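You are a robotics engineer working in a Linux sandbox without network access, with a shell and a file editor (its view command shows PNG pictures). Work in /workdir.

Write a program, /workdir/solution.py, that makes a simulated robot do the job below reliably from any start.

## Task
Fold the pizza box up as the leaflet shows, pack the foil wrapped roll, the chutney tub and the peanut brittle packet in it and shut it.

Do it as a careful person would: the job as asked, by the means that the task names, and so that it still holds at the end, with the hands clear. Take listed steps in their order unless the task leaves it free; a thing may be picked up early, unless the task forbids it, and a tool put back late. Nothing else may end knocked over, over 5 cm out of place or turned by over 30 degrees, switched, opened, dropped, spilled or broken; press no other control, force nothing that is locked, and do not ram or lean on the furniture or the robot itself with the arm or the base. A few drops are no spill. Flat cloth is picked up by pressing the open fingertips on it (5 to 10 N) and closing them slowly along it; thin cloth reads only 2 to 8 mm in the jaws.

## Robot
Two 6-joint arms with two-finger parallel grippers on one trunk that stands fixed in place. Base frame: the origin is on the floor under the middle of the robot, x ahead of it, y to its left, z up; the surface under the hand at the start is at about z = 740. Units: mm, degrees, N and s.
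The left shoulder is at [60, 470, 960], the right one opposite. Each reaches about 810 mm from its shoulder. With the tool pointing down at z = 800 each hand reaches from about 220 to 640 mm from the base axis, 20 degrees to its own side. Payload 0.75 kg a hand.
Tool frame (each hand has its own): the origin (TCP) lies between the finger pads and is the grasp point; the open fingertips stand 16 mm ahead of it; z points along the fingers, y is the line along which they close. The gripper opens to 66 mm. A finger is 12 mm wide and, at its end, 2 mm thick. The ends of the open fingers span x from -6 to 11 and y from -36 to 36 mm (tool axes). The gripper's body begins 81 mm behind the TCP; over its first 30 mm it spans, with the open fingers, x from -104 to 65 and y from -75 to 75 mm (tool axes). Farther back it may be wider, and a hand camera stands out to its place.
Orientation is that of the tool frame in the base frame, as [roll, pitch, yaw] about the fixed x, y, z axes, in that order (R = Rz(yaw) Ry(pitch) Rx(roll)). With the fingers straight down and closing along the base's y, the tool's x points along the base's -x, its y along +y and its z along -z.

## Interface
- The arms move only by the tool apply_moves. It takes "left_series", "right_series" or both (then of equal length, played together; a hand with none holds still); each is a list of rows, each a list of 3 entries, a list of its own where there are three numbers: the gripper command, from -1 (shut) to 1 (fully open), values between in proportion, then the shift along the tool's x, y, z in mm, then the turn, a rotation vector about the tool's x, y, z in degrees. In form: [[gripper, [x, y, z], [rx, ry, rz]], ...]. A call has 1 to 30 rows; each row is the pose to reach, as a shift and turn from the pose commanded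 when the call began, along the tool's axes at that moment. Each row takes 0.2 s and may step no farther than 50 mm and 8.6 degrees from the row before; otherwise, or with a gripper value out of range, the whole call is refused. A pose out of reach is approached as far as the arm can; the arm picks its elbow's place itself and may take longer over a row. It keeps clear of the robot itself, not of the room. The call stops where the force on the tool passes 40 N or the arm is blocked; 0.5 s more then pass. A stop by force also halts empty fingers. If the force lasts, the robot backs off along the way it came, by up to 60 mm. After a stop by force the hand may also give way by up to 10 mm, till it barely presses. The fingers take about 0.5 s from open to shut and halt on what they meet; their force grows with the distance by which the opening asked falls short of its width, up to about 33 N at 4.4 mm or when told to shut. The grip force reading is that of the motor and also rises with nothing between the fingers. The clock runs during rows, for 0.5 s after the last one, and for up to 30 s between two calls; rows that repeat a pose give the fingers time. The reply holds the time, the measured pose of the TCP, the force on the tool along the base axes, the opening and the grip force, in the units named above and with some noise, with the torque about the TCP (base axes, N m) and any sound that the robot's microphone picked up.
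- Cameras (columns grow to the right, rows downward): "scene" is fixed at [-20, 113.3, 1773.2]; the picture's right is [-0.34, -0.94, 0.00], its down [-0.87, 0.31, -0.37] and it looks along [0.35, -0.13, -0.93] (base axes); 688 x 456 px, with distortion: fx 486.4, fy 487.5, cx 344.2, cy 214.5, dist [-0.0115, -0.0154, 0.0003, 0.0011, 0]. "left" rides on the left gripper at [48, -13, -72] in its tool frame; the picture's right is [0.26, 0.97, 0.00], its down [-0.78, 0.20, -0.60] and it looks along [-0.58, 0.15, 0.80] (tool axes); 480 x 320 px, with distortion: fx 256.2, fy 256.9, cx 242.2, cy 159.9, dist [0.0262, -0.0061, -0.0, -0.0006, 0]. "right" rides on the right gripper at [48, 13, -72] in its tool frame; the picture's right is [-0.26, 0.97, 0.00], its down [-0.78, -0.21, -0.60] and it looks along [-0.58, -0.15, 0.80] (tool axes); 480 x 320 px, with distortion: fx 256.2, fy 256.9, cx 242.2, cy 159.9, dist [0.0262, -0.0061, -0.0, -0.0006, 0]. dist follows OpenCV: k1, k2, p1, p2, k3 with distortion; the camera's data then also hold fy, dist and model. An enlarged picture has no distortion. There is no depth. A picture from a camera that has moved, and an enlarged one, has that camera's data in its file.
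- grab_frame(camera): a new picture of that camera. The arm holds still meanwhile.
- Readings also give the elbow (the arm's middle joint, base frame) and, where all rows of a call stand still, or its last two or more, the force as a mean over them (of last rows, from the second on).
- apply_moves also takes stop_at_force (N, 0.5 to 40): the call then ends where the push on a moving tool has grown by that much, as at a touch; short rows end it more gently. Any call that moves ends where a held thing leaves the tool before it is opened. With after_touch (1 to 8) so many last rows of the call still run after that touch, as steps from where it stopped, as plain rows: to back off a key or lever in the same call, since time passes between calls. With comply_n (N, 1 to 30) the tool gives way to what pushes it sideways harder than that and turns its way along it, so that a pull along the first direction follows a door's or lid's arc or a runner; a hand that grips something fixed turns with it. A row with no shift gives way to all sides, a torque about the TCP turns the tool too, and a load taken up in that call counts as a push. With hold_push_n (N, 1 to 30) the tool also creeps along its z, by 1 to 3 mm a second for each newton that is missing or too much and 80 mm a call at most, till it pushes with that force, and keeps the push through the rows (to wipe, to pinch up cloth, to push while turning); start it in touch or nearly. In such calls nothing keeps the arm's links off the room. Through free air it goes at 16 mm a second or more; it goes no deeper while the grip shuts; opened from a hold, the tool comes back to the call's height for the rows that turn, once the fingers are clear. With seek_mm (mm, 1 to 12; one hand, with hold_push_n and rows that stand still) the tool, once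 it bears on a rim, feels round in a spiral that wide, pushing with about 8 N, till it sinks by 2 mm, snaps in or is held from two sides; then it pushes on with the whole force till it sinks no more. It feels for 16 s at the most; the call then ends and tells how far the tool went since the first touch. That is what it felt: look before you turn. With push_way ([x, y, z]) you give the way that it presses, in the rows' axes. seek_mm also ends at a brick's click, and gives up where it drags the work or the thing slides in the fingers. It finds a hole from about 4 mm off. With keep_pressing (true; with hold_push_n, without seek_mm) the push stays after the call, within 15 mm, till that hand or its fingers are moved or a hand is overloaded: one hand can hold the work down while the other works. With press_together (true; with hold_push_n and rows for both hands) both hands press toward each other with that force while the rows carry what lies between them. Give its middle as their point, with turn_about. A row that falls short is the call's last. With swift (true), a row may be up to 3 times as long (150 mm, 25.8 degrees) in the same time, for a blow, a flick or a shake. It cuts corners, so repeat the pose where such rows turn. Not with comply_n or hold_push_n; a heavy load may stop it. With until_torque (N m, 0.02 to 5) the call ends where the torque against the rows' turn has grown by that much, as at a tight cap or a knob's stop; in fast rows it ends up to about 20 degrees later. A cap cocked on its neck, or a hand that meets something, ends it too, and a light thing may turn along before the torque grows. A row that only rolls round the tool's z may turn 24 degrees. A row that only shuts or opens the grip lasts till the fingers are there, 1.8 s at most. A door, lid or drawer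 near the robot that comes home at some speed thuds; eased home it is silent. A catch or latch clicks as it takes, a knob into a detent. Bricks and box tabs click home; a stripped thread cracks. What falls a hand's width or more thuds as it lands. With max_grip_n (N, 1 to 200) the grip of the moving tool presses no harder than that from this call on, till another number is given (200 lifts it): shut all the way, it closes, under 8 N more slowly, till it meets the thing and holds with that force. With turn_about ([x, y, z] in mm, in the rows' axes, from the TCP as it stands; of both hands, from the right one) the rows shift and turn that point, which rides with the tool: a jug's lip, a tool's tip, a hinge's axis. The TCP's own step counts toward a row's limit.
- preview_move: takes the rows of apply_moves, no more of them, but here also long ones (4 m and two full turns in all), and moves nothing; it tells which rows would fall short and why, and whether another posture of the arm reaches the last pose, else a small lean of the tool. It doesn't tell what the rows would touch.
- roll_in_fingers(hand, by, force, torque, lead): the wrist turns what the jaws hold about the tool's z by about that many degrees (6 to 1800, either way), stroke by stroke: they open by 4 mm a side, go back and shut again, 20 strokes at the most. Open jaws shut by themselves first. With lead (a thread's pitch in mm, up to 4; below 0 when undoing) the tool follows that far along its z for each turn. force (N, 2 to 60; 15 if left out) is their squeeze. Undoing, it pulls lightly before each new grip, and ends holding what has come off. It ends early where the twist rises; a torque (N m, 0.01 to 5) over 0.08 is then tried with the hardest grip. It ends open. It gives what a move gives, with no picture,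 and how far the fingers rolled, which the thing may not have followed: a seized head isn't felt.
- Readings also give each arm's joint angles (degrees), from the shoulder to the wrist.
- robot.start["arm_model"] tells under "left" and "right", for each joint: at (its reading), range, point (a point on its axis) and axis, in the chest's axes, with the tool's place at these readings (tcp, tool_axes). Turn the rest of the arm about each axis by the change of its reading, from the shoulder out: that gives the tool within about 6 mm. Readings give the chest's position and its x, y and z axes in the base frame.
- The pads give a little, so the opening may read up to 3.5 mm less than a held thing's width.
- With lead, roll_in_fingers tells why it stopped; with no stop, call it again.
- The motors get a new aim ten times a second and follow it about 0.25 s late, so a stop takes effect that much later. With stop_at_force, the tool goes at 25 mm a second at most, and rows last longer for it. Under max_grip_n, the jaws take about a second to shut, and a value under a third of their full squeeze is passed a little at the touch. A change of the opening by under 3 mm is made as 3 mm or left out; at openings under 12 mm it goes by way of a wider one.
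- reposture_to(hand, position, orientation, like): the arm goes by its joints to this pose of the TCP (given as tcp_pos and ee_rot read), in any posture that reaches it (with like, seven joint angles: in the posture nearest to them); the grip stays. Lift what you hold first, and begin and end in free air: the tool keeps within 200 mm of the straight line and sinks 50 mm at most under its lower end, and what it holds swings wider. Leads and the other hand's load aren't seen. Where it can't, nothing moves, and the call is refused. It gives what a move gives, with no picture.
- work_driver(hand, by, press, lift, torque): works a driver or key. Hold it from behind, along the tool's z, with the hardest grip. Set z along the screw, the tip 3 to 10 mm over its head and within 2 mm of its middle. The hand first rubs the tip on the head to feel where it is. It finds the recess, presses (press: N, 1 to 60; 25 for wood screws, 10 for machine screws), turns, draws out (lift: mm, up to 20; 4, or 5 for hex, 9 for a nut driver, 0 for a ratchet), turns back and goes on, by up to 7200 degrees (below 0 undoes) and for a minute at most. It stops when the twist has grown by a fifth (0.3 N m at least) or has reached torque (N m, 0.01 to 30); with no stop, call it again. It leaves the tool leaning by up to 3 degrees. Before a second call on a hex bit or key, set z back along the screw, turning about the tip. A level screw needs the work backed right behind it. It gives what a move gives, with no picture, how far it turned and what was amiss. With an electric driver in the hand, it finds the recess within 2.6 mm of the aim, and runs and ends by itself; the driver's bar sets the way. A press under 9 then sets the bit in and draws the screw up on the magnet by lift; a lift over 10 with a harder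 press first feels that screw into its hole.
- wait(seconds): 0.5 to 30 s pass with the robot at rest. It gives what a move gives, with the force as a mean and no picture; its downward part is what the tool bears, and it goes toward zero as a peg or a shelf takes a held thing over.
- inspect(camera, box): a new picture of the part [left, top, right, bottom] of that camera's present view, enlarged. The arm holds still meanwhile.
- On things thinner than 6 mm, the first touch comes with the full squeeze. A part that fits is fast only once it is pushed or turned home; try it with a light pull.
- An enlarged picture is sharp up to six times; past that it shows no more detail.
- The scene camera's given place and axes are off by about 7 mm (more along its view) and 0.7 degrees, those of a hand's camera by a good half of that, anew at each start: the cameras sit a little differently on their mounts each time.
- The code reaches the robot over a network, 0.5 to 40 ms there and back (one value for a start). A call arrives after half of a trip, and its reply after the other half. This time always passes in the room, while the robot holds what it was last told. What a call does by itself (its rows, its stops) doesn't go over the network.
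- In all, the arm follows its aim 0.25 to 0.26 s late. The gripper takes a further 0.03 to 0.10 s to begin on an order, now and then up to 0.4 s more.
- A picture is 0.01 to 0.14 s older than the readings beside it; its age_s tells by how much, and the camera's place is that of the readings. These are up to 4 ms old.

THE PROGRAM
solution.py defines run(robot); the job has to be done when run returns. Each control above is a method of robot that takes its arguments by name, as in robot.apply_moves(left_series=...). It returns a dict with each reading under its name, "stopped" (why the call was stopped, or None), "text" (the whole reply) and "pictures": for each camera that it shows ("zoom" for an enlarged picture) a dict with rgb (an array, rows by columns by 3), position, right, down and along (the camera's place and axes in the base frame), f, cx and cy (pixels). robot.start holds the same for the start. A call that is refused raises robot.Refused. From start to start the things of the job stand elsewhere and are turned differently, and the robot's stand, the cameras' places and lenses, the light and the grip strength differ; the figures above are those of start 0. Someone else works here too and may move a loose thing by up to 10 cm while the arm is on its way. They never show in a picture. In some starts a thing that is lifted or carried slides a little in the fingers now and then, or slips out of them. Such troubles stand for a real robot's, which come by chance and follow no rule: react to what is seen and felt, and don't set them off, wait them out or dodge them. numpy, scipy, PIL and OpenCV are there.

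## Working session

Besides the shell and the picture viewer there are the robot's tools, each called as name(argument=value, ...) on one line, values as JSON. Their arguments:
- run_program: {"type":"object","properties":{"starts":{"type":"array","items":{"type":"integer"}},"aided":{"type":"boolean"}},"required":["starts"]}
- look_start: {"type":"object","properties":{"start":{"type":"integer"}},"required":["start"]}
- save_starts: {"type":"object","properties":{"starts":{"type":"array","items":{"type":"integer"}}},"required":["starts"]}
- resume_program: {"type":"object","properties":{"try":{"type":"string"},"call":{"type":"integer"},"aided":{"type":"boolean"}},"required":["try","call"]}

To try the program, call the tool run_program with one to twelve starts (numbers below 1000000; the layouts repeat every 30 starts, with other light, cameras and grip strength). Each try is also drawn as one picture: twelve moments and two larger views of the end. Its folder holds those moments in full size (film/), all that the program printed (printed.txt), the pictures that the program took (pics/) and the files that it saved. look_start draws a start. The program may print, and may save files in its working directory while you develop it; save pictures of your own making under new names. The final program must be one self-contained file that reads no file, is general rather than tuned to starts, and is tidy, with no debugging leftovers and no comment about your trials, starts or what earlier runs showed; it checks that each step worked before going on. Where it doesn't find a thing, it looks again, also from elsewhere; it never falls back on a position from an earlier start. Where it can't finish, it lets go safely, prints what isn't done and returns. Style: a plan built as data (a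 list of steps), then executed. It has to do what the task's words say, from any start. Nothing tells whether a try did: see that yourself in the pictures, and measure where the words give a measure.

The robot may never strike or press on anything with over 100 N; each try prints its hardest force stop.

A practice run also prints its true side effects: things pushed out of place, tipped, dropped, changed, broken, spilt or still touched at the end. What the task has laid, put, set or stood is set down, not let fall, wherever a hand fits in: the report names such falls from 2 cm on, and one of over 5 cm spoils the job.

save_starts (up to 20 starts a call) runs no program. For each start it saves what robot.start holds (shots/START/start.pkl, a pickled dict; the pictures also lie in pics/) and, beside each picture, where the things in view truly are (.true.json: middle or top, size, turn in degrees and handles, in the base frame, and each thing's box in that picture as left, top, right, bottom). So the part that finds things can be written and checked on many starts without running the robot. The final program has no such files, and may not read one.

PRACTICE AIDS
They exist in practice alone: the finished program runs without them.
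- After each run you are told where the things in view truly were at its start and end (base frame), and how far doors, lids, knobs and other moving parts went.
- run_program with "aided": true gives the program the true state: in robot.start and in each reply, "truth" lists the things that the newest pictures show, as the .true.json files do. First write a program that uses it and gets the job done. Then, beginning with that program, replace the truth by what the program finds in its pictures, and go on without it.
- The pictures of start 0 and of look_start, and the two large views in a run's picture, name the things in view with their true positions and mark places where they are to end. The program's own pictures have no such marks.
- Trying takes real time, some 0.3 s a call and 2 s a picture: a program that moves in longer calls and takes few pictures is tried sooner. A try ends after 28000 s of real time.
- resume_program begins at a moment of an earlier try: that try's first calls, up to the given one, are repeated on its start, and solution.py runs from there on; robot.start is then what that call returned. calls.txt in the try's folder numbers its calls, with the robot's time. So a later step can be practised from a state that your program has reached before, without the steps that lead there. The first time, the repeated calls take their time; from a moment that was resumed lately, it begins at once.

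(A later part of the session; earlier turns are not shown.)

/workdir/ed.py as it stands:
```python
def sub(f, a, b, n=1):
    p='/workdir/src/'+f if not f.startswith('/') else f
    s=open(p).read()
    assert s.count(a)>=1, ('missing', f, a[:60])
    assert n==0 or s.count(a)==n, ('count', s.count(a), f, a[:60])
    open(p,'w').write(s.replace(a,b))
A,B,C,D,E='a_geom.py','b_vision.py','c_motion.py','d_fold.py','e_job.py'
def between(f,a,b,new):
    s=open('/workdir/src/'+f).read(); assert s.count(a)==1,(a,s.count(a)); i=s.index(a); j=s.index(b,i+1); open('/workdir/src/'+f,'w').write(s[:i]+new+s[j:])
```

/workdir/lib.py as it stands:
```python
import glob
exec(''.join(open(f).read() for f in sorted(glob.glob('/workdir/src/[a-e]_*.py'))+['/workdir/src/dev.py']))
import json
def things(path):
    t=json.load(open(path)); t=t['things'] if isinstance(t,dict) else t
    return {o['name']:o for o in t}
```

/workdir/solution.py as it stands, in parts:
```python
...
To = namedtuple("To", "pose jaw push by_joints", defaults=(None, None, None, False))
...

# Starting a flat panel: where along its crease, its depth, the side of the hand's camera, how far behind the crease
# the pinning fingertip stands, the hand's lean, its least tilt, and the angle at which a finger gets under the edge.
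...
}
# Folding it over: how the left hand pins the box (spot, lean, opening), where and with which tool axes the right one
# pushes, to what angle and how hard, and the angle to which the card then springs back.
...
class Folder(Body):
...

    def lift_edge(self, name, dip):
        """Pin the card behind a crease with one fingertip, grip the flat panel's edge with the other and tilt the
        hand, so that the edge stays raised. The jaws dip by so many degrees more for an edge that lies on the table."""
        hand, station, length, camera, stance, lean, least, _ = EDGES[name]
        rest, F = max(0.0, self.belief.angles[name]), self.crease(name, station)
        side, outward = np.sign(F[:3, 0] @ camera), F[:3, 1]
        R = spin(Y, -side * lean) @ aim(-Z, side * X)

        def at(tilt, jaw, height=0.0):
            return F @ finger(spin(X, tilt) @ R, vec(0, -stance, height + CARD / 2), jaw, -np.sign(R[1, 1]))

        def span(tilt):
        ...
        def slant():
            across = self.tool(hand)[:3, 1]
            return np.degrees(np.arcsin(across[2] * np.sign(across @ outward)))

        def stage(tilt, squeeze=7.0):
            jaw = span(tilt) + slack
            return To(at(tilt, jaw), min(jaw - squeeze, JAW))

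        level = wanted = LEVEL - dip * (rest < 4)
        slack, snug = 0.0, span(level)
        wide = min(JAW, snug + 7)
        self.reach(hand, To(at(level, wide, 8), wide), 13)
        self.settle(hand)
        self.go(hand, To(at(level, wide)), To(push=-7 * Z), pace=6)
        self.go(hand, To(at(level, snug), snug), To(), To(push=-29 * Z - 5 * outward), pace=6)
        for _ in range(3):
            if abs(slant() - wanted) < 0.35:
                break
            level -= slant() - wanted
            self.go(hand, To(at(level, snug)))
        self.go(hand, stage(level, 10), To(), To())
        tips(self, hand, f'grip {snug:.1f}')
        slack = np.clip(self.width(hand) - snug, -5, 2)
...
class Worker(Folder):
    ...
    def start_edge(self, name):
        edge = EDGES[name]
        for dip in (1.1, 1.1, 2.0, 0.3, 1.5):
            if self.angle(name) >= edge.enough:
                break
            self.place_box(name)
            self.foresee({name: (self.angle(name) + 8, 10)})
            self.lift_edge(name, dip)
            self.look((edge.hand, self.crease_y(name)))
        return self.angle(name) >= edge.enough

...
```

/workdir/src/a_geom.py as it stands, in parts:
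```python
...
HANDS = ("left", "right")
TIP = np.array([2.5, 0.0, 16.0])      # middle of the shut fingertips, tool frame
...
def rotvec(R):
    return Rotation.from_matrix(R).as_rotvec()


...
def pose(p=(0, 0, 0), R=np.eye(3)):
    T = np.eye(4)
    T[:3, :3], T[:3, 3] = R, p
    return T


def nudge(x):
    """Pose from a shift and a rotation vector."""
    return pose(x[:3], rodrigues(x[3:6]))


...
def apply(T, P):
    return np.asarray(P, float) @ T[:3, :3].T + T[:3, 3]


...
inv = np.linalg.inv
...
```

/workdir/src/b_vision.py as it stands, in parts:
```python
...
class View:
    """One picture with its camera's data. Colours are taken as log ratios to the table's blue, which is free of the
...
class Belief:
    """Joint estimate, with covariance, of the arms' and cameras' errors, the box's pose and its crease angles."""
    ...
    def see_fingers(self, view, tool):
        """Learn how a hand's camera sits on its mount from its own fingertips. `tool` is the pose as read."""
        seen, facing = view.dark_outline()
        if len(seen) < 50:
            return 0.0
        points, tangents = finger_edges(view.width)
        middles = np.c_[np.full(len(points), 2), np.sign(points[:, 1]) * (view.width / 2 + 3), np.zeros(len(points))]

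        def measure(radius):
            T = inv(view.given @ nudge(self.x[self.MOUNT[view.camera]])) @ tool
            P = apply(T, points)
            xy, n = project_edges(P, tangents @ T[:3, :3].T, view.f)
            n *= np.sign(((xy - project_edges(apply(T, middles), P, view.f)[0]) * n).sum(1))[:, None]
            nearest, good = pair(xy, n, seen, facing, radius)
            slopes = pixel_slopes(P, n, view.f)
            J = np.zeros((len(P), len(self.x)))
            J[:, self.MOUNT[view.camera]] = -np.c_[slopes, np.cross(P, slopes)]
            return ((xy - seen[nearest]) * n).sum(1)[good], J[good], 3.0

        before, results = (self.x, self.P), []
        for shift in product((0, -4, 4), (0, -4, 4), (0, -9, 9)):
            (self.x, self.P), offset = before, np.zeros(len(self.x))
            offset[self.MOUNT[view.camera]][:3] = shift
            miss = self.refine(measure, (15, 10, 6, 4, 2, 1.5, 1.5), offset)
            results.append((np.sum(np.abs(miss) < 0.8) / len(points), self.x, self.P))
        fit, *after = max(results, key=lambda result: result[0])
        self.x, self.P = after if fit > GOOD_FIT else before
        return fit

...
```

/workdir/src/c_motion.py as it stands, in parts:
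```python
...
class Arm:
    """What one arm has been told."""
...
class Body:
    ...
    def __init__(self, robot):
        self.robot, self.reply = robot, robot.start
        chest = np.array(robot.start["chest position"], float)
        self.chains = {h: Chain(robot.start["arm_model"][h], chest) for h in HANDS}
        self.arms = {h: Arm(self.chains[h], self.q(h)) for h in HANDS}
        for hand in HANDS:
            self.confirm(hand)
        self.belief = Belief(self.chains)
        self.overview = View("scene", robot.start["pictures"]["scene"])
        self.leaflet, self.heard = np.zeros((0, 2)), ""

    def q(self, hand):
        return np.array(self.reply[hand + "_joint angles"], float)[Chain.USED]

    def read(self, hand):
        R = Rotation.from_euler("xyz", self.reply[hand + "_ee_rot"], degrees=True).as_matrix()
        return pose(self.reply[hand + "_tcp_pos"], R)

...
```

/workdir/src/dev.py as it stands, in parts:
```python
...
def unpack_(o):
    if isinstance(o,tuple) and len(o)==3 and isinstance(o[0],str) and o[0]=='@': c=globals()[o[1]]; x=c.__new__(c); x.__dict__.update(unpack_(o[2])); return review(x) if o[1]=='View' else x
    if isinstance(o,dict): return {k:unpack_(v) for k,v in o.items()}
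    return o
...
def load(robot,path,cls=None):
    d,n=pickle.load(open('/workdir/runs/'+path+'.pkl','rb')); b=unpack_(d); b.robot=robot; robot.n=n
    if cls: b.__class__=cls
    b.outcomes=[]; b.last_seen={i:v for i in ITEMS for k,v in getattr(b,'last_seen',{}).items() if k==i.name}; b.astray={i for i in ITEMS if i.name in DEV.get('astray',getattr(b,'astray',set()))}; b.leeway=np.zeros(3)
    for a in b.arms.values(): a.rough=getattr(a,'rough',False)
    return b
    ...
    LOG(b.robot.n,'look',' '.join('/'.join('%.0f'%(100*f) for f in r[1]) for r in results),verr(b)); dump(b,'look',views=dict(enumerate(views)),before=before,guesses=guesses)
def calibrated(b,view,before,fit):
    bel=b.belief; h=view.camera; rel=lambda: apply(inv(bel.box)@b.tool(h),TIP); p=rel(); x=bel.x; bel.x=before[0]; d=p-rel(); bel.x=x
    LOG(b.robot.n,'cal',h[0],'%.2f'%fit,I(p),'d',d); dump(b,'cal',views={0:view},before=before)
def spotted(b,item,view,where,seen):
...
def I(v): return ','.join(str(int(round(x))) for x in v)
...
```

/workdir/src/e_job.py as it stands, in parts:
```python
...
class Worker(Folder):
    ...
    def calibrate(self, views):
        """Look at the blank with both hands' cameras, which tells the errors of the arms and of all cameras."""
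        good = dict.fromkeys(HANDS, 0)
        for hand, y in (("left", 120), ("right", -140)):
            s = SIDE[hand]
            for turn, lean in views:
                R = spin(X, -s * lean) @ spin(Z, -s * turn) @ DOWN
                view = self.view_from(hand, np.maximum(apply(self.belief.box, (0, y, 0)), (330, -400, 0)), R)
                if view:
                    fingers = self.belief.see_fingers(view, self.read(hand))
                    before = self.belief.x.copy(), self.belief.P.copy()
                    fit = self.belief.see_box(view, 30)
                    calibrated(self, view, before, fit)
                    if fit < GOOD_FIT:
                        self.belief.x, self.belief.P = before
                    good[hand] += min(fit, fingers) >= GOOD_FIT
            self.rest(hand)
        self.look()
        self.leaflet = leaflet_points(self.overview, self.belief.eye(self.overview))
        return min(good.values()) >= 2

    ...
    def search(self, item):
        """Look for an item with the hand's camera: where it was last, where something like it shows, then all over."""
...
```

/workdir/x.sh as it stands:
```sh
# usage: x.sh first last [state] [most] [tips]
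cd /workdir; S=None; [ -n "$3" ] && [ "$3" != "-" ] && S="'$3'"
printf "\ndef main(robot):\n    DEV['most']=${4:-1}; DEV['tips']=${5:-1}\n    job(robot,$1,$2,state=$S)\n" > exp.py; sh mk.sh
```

```bash
cd /workdir && cat tmp/fing.py; cat > tmp/ffit.py <<'E'
import sys; sys.path.insert(0,'/workdir')
from lib import *
import re
for run in sys.argv[1:]:
    calls=pickle.load(open(f'runs/{run}/calls.pkl','rb'))
    out=[]
    for f in sorted(glob.glob(f'runs/{run}/cal*[0-9].pkl'),key=lambda f:int(re.search(r'cal(\d+)',f)[1]))[:6]:
        n=int(re.search(r'cal(\d+)',f)[1]); d=unpack_(pickle.load(open(f,'rb'))); v=d['views'][0]
        b=Belief(d['chains']); r=calls[n-1][2]; h=v.camera
        if h+'_tcp_pos' not in r: r=calls[n-2][2]
        T=pose(r[h+'_tcp_pos'],Rotation.from_euler('xyz',r[h+'_ee_rot'],degrees=True).as_matrix())
        globals()['GOOD_FIT']=0.0
        fit=b.see_fingers(v,T); m=b.x[b.MOUNT[h]]
        out.append(f"{h[0]} {fit:.2f} {I(m[:3])}")
    print(run,' | '.join(out))
E
python3 tmp/ffit.py $(cd runs; ls -d 109_*)
```

```text
import sys; sys.path.insert(0,'/workdir')
from lib import *
ims=[]
for f in sys.argv[1:]:
    run,n=f.split('/'); d=unpack_(pickle.load(open(f'runs/{run}/cal{n}.pkl','rb'))); v=d['views'][0]; h=v.camera
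    calls=pickle.load(open(f'runs/{run}/calls.pkl','rb')); r=calls[int(n)-2][2]
    tool=pose(r[h+'_tcp_pos'],Rotation.from_euler('xyz',r[h+'_ee_rot'],degrees=True).as_matrix())
    b=Belief(d['chains']); b.x,b.P=d['after']
    k=3; im=cv2.resize((255*(v.rgb[...,::-1]/255.)**0.6).astype(np.uint8),None,fx=k,fy=k,interpolation=cv2.INTER_CUBIC)
    seen,_=v.dark_outline()
    for p in v.pixels(np.c_[seen/v.f,np.ones(len(seen))]): cv2.circle(im,tuple(((p+.5)*k-.5).round().astype(int).tolist()),1,(0,0,255),-1)
    T=inv(v.given@nudge(b.x[b.MOUNT[h]]))@tool
    for p in v.pixels(apply(T,finger_edges(v.width)[0])): cv2.circle(im,tuple(((p+.5)*k-.5).round().astype(int).tolist()),1,(0,255,0),-1)
    b2=Belief(d['chains']); print(f,h,'alone %.2f'%b2.see_fingers(v,tool),b2.x[b2.MOUNT[h]][:3],'now',b.x[b.MOUNT[h]][:3])
    ims.append(im[180:780])
cv2.imwrite('tmp/a.png',np.vstack(ims))
109_start100 l 0.97 -1,4,-3 | l 0.97 -1,3,-3 | l 0.97 -1,4,-3 | r 1.00 -5,4,2 | r 1.00 -5,4,1 | r 1.00 -6,4,2
109_start61 l 0.97 -2,0,5 | l 0.98 -2,0,5 | l 0.99 -3,0,5 | r 0.99 2,-1,-5 | r 0.99 3,-2,-5 | r 1.00 3,-1,-4
109_start74 l 0.98 -1,1,2 | l 0.96 -1,1,1 | l 0.96 0,1,2 | r 1.00 -3,-1,3 | r 1.00 -3,-2,3 | r 1.00 -2,-1,3
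109_start75 l 0.98 -1,0,-3 | l 0.95 0,-1,-3 | l 0.97 -1,0,-3 | r 0.99 -1,1,-13 | r 0.98 -1,1,-14 | r 1.00 0,2,-13
109_start78 l 0.91 -3,0,-1 | l 0.94 -3,0,-1 | l 0.98 -3,0,0 | r 1.00 -2,-4,-3 | r 0.92 -2,-4,-4 | r 0.99 -2,-3,-3
109_start90 l 0.97 0,1,8 | l 0.96 1,1,8 | l 0.97 0,1,8 | r 0.83 -6,4,10 | r 0.74 -6,3,10 | r 0.87 -6,4,11
109_start92 l 0.99 -2,-1,0 | l 0.99 -2,-2,0 | l 0.95 -2,-1,0 | r 1.00 3,4,-8 | r 1.00 3,3,-8 | r 1.00 4,4,-7
109_start93 l 0.88 0,-1,-2 | l 0.91 0,-2,-3 | l 0.81 0,-1,-2 | r 1.00 -4,-1,-5 | r 0.97 -4,-1,-6 | r 1.00 -3,0,-5
109_start96 l 1.00 -2,2,-6 | l 0.98 -2,2,-6 | l 1.00 -2,2,-6 | r 0.99 -1,-2,2 | r 0.96 -1,-2,2 | r 0.99 -2,-2,2
109_start97 l 0.99 0,1,-8 | l 1.00 0,0,-9 | l 0.97 0,1,-8 | r 0.97 1,4,7 | r 0.86 0,4,7 | r 0.95 1,4,7
109_start98 l 0.91 2,1,2 | l 0.95 1,1,2 | l 0.93 1,1,2 | r 0.97 -2,1,5 | r 0.99 -2,1,5 | r 0.99 -3,1,6
109_start99 l 1.00 0,-1,3 | l 0.95 1,-1,3 | l 1.00 0,-1,2 | r 0.97 0,-1,-1 | r 0.93 1,-1,-1 | r 0.97 1,0,0
```

```bash
cd /workdir && sed -n '/def refine/,/def see_fingers/p' src/b_vision.py; cat > tmp/ffit2.py <<'E'
import sys; sys.path.insert(0,'/workdir')
from lib import *
import re
for run in sys.argv[1:]:
    calls=pickle.load(open(f'runs/{run}/calls.pkl','rb'))
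    out=[]; b=None
    for f in sorted(glob.glob(f'runs/{run}/cal*[0-9].pkl'),key=lambda f:int(re.search(r'cal(\d+)',f)[1]))[:9]:
        n=int(re.search(r'cal(\d+)',f)[1]); d=unpack_(pickle.load(open(f,'rb'))); v=d['views'][0]
        b=b or Belief(d['chains']); r=calls[n-2][2]; h=v.camera
        T=pose(r[h+'_tcp_pos'],Rotation.from_euler('xyz',r[h+'_ee_rot'],degrees=True).as_matrix())
        fit=b.see_fingers(v,T); m=b.x[b.MOUNT[h]]
        out.append(f"{h[0]} {fit:.2f} {I(m[:3])}")
        b.x,b.P=d['after']
    print(run,' | '.join(out))
E
python3 tmp/ffit2.py 109_start61 109_start74 109_start90
```

```text
    def refine(self, measure, radii, offset=0.0):
        """Robust Gauss-Newton update, begun at an offset; measure(radius) gives misses (px), their slopes and noise."""
        x0, prior, H = self.x.copy(), inv(self.P), None
        self.x = x0 + offset
        for radius in radii:
            miss, J, noise = measure(radius)
            if len(miss) < 12:
                self.x = x0
                return np.zeros(0)
            w = 1 / (1 + (2 * miss / radius) ** 2) / np.maximum(noise, 2 * radius) ** 2
            H = J.T @ (J * w[:, None]) + prior
            self.x = self.x - np.linalg.solve(H, J.T @ (w * miss) + prior @ (self.x - x0))
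        self.P = inv(H)
        return miss

    def see_fingers(self, view, tool):
109_start61 l 0.97 -2,0,5 | l 0.90 -3,0,5 | l 0.40 -2,0,5 | r 0.99 2,-1,-5 | r 0.20 2,-1,-5 | r 0.50 2,-1,-5 | l 0.21 -2,0,5 | l 0.51 -2,0,5 | l 0.19 -2,0,5
109_start74 l 0.98 -1,1,2 | l 0.77 -1,1,1 | l 0.29 0,1,1 | r 1.00 -3,-1,3 | r 0.33 -3,-1,3 | r 0.33 -3,-1,3 | l 1.00 0,1,1 | l 0.60 0,1,1 | l 0.26 0,1,1
109_start90 l 0.97 0,1,8 | l 0.89 1,1,8 | l 0.68 0,1,8 | r 0.83 -6,4,10 | r 0.34 -6,4,10 | r 0.35 -6,3,10 | l 0.76 0,1,8 | l 0.79 0,1,8 | l 0.61 0,1,8
```

```bash
cd /workdir && python3 - <<'E'
import sys; sys.path.insert(0,'/workdir')
from lib import *
import re
np.set_printoptions(precision=2)
run='109_start61'
calls=pickle.load(open(f'runs/{run}/calls.pkl','rb'))
for f in sorted(glob.glob(f'runs/{run}/cal*[0-9].pkl'),key=lambda f:int(re.search(r'cal(\d+)',f)[1]))[:9]:
    n=int(re.search(r'cal(\d+)',f)[1]); d=unpack_(pickle.load(open(f,'rb'))); v=d['views'][0]; r=calls[n-2][2]; h=v.camera
    T=pose(r[h+'_tcp_pos'],Rotation.from_euler('xyz',r[h+'_ee_rot'],degrees=True).as_matrix())
    M=inv(v.given)@T; print(h,apply(M,TIP),np.degrees(rotvec(M[:3,:3])),v.width,[k for k in calls[n-1][2]])
s=pickle.load(open(sorted(glob.glob('shots/*/start.pkl'))[0],'rb'))
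for h in HANDS:
    v=View(h,s['pictures'][h]); T=pose(s[h+'_tcp_pos'],Rotation.from_euler('xyz',s[h+'_ee_rot'],degrees=True).as_matrix()); M=inv(v.given)@T; print(h,apply(M,TIP),np.degrees(rotvec(M[:3,:3])),s['pictures'][h]['right'])
E
```

```text
left [  1.14 -14.83  99.89] [ 31.31  23.86 -72.36] 66.0 ['stopped', 'text', 'taken', 'truth']
left [  1.27 -14.9   99.73] [ 31.19  23.83 -72.46] 66.0 ['stopped', 'text', 'taken', 'truth']
left [  0.76 -14.72 100.14] [ 31.24  24.05 -72.4 ] 66.0 ['stopped', 'text', 'taken', 'truth']
right [ -1.82 -15.05  99.85] [  25.79   33.46 -100.74] 66.0 ['stopped', 'text', 'taken', 'truth']
right [ -1.38 -15.49  99.27] [  25.68   33.43 -100.64] 66.0 ['stopped', 'text', 'taken', 'truth']
right [ -1.4  -14.47 100.37] [  25.83   33.35 -100.77] 66.0 ['stopped', 'text', 'taken', 'truth']
left [  0.48 -14.84  99.89] [ 31.2   23.88 -72.44] 66.0 ['stopped', 'text', 'taken', 'truth']
left [  0.75 -15.01  99.59] [ 31.23  23.91 -72.41] 66.0 ['stopped', 'text', 'taken', 'truth']
left [  0.56 -14.74  99.77] [ 31.29  24.01 -72.4 ] 66.0 ['stopped', 'text', 'taken', 'truth']
left [  0.86 -14.97  99.75] [ 31.26  23.91 -72.39] [-0.25  0.97  0.01]
right [ -0.39 -14.82  99.9 ] [  25.7    33.31 -100.73] [ 0.25  0.97 -0.01]
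```

```bash
cd /workdir && python3 - <<'E'
from ed import *
sub(B,'''from its own fingertips. `tool` is the pose as read."""''','''from its own fingertips.
        tool: the tool's nominal pose in the camera's frame."""''')
sub(B,"T = inv(view.given @ nudge(self.x[self.MOUNT[view.camera]])) @ tool","T = inv(nudge(self.x[self.MOUNT[view.camera]])) @ tool")
sub(C,'''        self.arms = {h: Arm(self.chains[h], self.q(h)) for h in HANDS}
''','''        self.arms = {h: Arm(self.chains[h], self.q(h)) for h in HANDS}
        self.mounts = {h: inv(View(h, robot.start["pictures"][h]).given) @ self.read(h) for h in HANDS}
''')
sub(E,"self.belief.see_fingers(view, self.read(hand))","self.belief.see_fingers(view, self.mounts[hand])")
sub(E,"calibrated(self, view, before, fit)","calibrated(self, view, before, fit, fingers)")
sub('dev.py',"def calibrated(b,view,before,fit):","def calibrated(b,view,before,fit,fingers):")
sub('dev.py',"'%.2f'%fit,I(p),'d',d)","'%.2f'%fit,'f%.2f'%fingers,I(p),'d',d)")
E
sh x.sh 0 7 - 9
```

```text
(no output)
```

run_program(starts=[90,75], aided=true)

```text
start 90: the program ran to its end; ended at 260 s after 141 calls; force stops 0; side effects: none; picture: runs/110_start90/film.png
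truly, at the start (base frame, mm): pizza box middle [356.0, -111.0, 741.0], turned -177.0 degrees; foil wrapped roll middle [491.0, 125.0, 752.0], turned 137.0 degrees; pizza box inside top [356.0, -113.0, 743.0], turned -177.0 degrees; chutney tub middle [352.0, 148.0, 752.0], turned 148.0 degrees; peanut brittle packet middle [301.0, 288.0, 749.0], turned 51.0 degrees; pizza box right side middle [249.0, -116.0, 741.0], turned to -0.0 degrees (shut 90.0, open 0.0); pizza box back wall middle [362.0, -223.0, 741.0], turned to -0.0 degrees (shut 90.0, open 0.0); pizza box right back ear middle [255.0, -228.0, 741.0], turned to 0.0 degrees (shut 90.0, open 0.0); pizza box left side middle [463.0, -105.0, 741.0], turned to -0.0 degrees (shut 90.0, open 0.0); pizza box front wall middle [350.0, 1.0, 741.0], turned to -0.0 degrees (shut 90.0, open 0.0); pizza box inner wall middle [347.0, 58.0, 741.0], turned to -0.0 degrees (shut 90.0, open 0.0); pizza box right front ear middle [243.0, -4.0, 741.0], turned to -0.0 degrees (shut 90.0, open 0.0); pizza box wall top middle [349.0, 30.0, 741.0], turned to -0.0 degrees (shut 90.0, open 0.0); pizza box left back ear middle [469.0, -217.0, 741.0], turned to 0.0 degrees (shut 90.0, open 0.0); pizza box left front ear middle [457.0, 7.0, 741.0], turned to -0.0 degrees (shut 90.0, open 0.0); pizza box lid middle [367.0, -330.0, 741.0], turned to 0.0 degrees (shut 90.0, open 0.0)
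truly, at the end (base frame, mm): pizza box middle [387.0, -78.0, 742.0], turned -179.0 degrees; foil wrapped roll middle [493.0, 209.0, 752.0], turned -179.0 degrees; pizza box inside top [387.0, -79.0, 743.0], turned -179.0 degrees; chutney tub middle [411.0, 298.0, 752.0], turned 148.0 degrees; peanut brittle packet middle [301.0, 288.0, 749.0], turned 51.0 degrees; pizza box lid flap middle [393.0, -399.0, 741.0], turned to 0.0 degrees (shut 90.0, open 0.0); pizza box right lid wing middle [294.0, -302.0, 742.0], turned to 0.0 degrees (shut 90.0, open 0.0); pizza box lid middle [391.0, -297.0, 741.0], turned to -0.0 degrees (shut 90.0, open 0.0); pizza box left lid wing middle [488.0, -299.0, 742.0], turned to 0.0 degrees (shut 90.0, open 0.0); pizza box right back ear middle [282.0, -191.0, 742.0], turned to 0.1 degrees (shut 90.0, open 0.0)
truly, parts that move: pizza box right side turns from 90 (shut) to 0 (open) degrees: -0 at the start, -0 to 0.1 on the way, 0.1 at the end; pizza box back wall turns from 90 (shut) to 0 (open) degrees: -0 at the start, -0 to 0.1 on the way, 0 at the end; pizza box right back ear turns from 90 (shut) to 0 (open) degrees: 0 at the start, 0 to 0.1 on the way, 0.1 at the end; pizza box left side turns from 90 (shut) to 0 (open) degrees: -0 at the start, -0 to 0.2 on the way, 0.2 at the end; pizza box front wall turns from 90 (shut) to 0 (open) degrees: -0 at the start, -0.5 to 0.2 on the way, -0.1 at the end; pizza box inner wall turns from 90 (shut) to 0 (open) degrees: -0 at the start, -0 to 51.8 on the way, 23 at the end; pizza box right front ear turns from 90 (shut) to 0 (open) degrees: -0 at the start, -0 to -0 on the way, -0 at the end; pizza box wall top turns from 90 (shut) to 0 (open) degrees: -0 at the start, -1.4 to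 1.4 on the way, -0.3 at the end

start 75: the program ran to its end; ended at 288 s after 153 calls; force stops 0; side effects: none; picture: runs/110_start75/film.png
truly, at the start (base frame, mm): pizza box middle [327.0, -214.0, 741.0], turned 176.0 degrees; foil wrapped roll middle [442.0, 170.0, 752.0], turned -71.0 degrees; pizza box inside top [326.0, -216.0, 743.0], turned 176.0 degrees; chutney tub middle [386.0, 30.0, 752.0], turned -7.0 degrees; peanut brittle packet middle [248.0, 192.0, 749.0], turned -26.0 degrees; pizza box left side middle [433.0, -221.0, 741.0], turned to -0.0 degrees (shut 90.0, open 0.0); pizza box inner wall middle [337.0, -45.0, 741.0], turned to -0.0 degrees (shut 90.0, open 0.0); pizza box back wall middle [319.0, -326.0, 741.0], turned to -0.0 degrees (shut 90.0, open 0.0); pizza box front wall middle [334.0, -102.0, 741.0], turned to -0.0 degrees (shut 90.0, open 0.0); pizza box left back ear middle [426.0, -333.0, 741.0], turned to 0.0 degrees (shut 90.0, open 0.0); pizza box right side middle [220.0, -207.0, 741.0], turned to -0.0 degrees (shut 90.0, open 0.0); pizza box left front ear middle [441.0, -109.0, 741.0], turned to -0.0 degrees (shut 90.0, open 0.0); pizza box wall top middle [336.0, -73.0, 741.0], turned to -0.0 degrees (shut 90.0, open 0.0); leaflet middle [626.0, -267.0, 873.0], turned -99.0 degrees; pizza box right back ear middle [213.0, -319.0, 741.0], turned to 0.0 degrees (shut 90.0, open 0.0); pizza box right front ear middle [227.0, -95.0, 741.0], turned to -0.0 degrees (shut 90.0, open 0.0)
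truly, at the end (base frame, mm): pizza box middle [373.0, -88.0, 742.0], turned 177.0 degrees; foil wrapped roll middle [435.0, 208.0, 752.0], turned 179.0 degrees; pizza box inside top [373.0, -90.0, 743.0], turned 177.0 degrees; chutney tub middle [317.0, 261.0, 752.0], turned 37.0 degrees; peanut brittle packet middle [275.0, 351.0, 749.0], turned -2.0 degrees; pizza box lid flap middle [355.0, -409.0, 742.0], turned to 0.0 degrees (shut 90.0, open 0.0); pizza box right lid wing middle [264.0, -305.0, 742.0], turned to 0.0 degrees (shut 90.0, open 0.0); pizza box lid middle [361.0, -307.0, 741.0], turned to 0.0 degrees (shut 90.0, open 0.0); pizza box left lid wing middle [457.0, -316.0, 742.0], turned to 0.0 degrees (shut 90.0, open 0.0)
truly, parts that move: pizza box left side turns from 90 (shut) to 0 (open) degrees: -0 at the start, -0 to 0.2 on the way, 0.2 at the end; pizza box inner wall turns from 90 (shut) to 0 (open) degrees: -0 at the start, -0 to 52.9 on the way, 23.1 at the end; pizza box back wall turns from 90 (shut) to 0 (open) degrees: -0 at the start, -0 to -0 on the way, 0 at the end; pizza box front wall turns from 90 (shut) to 0 (open) degrees: -0 at the start, -0.2 to -0 on the way, -0.2 at the end; pizza box left back ear turns from 90 (shut) to 0 (open) degrees: 0 at the start, 0 to 0.2 on the way, 0.2 at the end; pizza box right side turns from 90 (shut) to 0 (open) degrees: -0 at the start, -0 to 0.2 on the way, 0.2 at the end; pizza box left front ear turns from 90 (shut) to 0 (open) degrees: -0 at the start, -0 to -0 on the way, -0 at the end; pizza box wall top turns from 90 (shut) to 0 (open) degrees: -0 at the start, -0.8 to 2.2 on the way, -0.5 at the end
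```

```bash
cd /workdir && for d in runs/110_*; do echo $d; grep -E " cal |^==|FAIL|DONE|grip| [0-9]+ [0-9.]+ l " $d/log.txt | cut -c1-120; done
```

```text
runs/110_start75
== 0.1 find the blank (call 2, 2s)
== 1.1 check the arms against the cameras (call 5, 5s)
8 cal l 0.98 f1.00 -14,155,91 d [ 9.4  5.6 -5.2]
11 cal l 0.99 f0.96 -5,216,90 d [ 0.7 -3.1  1.2]
14 cal l 0.95 f0.97 -39,135,92 d [0.1 0.1 0.1]
18 cal r 0.95 f1.00 -5,-171,92 d [ 4.   1.5 -1.7]
21 cal r 0.99 f0.98 15,-236,88 d [1.1 0.9 0.8]
24 cal r 0.98 f1.00 -28,-157,92 d [-0.2  0.1  0. ]
== 2.1 put the foil wrapped roll out of the way (call 26, 46s)
== 3.1 put the chutney tub out of the way (call 44, 78s)
== 4.1 put the peanut brittle packet out of the way (call 63, 107s)
== 5.1 slide the blank into place (call 85, 146s)
== 6.1 check the arms at the working place (call 98, 174s)
101 cal l 0.99 f0.99 -7,256,86 d [-0.9 -1.7  0.5]
104 cal l 0.99 f1.00 27,162,88 d [ 0.1 -0.2  0.2]
107 cal l 0.90 f1.00 -41,158,86 d [-0.2 -0.5  0. ]
112 cal r 0.96 f0.96 4,-277,84 d [-0.4  0.1  0.1]
115 cal r 0.97 f1.00 30,-180,88 d [ 0.7 -1.   0.1]
118 cal r 1.00 f1.00 -39,-182,84 d [-0.2  0.1 -0. ]
== 7.1 loosen the inner wall (call 120, 216s)
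128 grip 49.7 l 1,194,1 1,147,3 e 1,3,1 w 46.8 12.2 | 371,-81,742 -3 t0 
129 38 46.3 l 2,180,32 2,143,4 e 2,1,1 w 45.9 12.6 | 373,-83,742 -3 t0 top=2 inner=38 
145 grip 47.9 l 0,191,1 1,145,3 e 1,2,0 w 46.5 11.7 | 373,-85,742 -3 t0 top=-1 inner=16 
146 38 45.7 l 0,178,31 2,142,4 e 1,0,1 w 44.5 11.2 | 372,-86,742 -3 t0 top=2 inner=53 
DONE call 153
runs/110_start90
== 0.1 find the blank (call 2, 2s)
== 1.1 check the arms against the cameras (call 5, 6s)
8 cal l 0.99 f0.99 -31,170,95 d [-11.5  16.7   1.5]
11 cal l 0.99 f0.94 5,219,88 d [ 0.5  0.1 -0.6]
14 cal l 0.93 f0.97 -39,139,92 d [-0.4 -0.1 -0.2]
18 cal r 0.98 f0.87 -33,-184,92 d [-10.7 -10.6  -1.5]
21 cal r 0.99 f0.89 -5,-238,89 d [1.3 0.2 0.7]
24 cal r 0.99 f0.97 -41,-153,93 d [-0.2  0.2 -0. ]
== 2.1 put the foil wrapped roll out of the way (call 26, 46s)
== 3.1 put the chutney tub out of the way (call 46, 73s)
== 4.1 put the peanut brittle packet out of the way (call 66, 101s)
== 5.1 slide the blank into place (call 67, 101s)
== 6.1 check the arms at the working place (call 79, 129s)
82 cal l 1.00 f0.95 1,258,85 d [ 0.7  0.2 -0.3]
85 cal l 0.99 f0.99 30,161,88 d [0.3 0.4 0.1]
88 cal l 0.85 f0.99 -39,159,83 d [-0.  -0.3  0. ]
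93 cal r 0.94 f0.77 -2,-276,84 d [0.2 0.1 0. ]
96 cal r 0.98 f0.95 28,-181,88 d [ 0.5 -0.4  0.1]
99 cal r 0.99 f0.95 -41,-181,86 d [-0.2  0.2  0.1]
== 7.1 loosen the inner wall (call 101, 172s)
109 grip 49.7 l 2,196,1 2,153,4 e 2,7,1 w 42.4 7.6 | 388,-77,742 1 t0 
110 38 44.2 l 4,176,32 5,143,7 e 4,0,3 w 41.8 12.9 | 393,-84,742 1 t0 inner=38 
133 grip 48.5 l -1,192,1 0,144,3 e 0,1,1 w 48.1 12.0 | 385,-73,742 1 t0 
134 38 47.4 l 0,178,32 1,142,4 e 0,-1,1 w 45.0 11.1 | 386,-74,742 1 t0 inner=52 
DONE call 141
```

```bash
cd /workdir && python3 - <<'E'
from ed import *
between(D,'# Starting a flat panel:','# Folding it over:','''# Gripping a flat panel's edge: by how many degrees the jaws dip toward it, the push down and outward, and the grip.
Pinch = namedtuple("Pinch", "dip down outward grip")
LIGHT, FIRM, DEEP = Pinch(0, 22, 3, 10), Pinch(1.1, 29, 5, 13), Pinch(2, 29, 5, 13)
FIRM_FIRST, LIGHT_FIRST = (FIRM, FIRM, DEEP, LIGHT, FIRM), (LIGHT, LIGHT, LIGHT, FIRM, LIGHT)
# Starting a flat panel: where along its crease, its depth, the side of the hand's camera, how far behind the crease
# the pinning fingertip stands, the hand's lean, its least tilt, the pinches to try, and the angle at which a finger
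# gets under the edge.
Edge = namedtuple("Edge", "hand station length camera stance lean tilt pinches enough")
EDGES = {
    "near side": Edge("right", 0, 50.5, -Y, 9, 0, 18, FIRM_FIRST, 10),
    "far side": Edge("right", -50, 50.5, -Y, 9, 0, 18, FIRM_FIRST, 10),
    "inner": Edge("left", 0, 47.7, -X, 2, -25, 38, LIGHT_FIRST, 14),
    "near wing": Edge("right", -240, 42.6, -Y, 9, 0, 18, FIRM_FIRST, 11),
    "far wing": Edge("right", -240, 42.6, -Y, 9, 0, 18, FIRM_FIRST, 11),
    "flap": Edge("right", 0, 43, -X, 9, 0, 18, FIRM_FIRST, 12),
}
''')
sub(D,"def lift_edge(self, name, dip):","def lift_edge(self, name, pinch):")
sub(D," The jaws dip by so many degrees more for an edge that lies on the table.","")
sub(D,"hand, station, length, camera, stance, lean, least, _ = EDGES[name]","hand, station, length, camera, stance, lean, least, *_ = EDGES[name]")
sub(D,"LEVEL - dip * (rest < 4)","LEVEL - pinch.dip * (rest < 4)")
sub(D,"wide), 13)","wide), pinch.grip)")
sub(D,"To(push=-29 * Z - 5 * outward)","To(push=-pinch.down * Z - pinch.outward * outward)")
sub(E,"for dip in (1.1, 1.1, 2.0, 0.3, 1.5):","for pinch in edge.pinches:")
sub(E,"self.lift_edge(name, dip)","self.lift_edge(name, pinch)")
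E
sh x.sh 0 26 - 9; python3 -m pyflakes solution.py | head -5
```

```text
python3.13: No module named pyflakes
```

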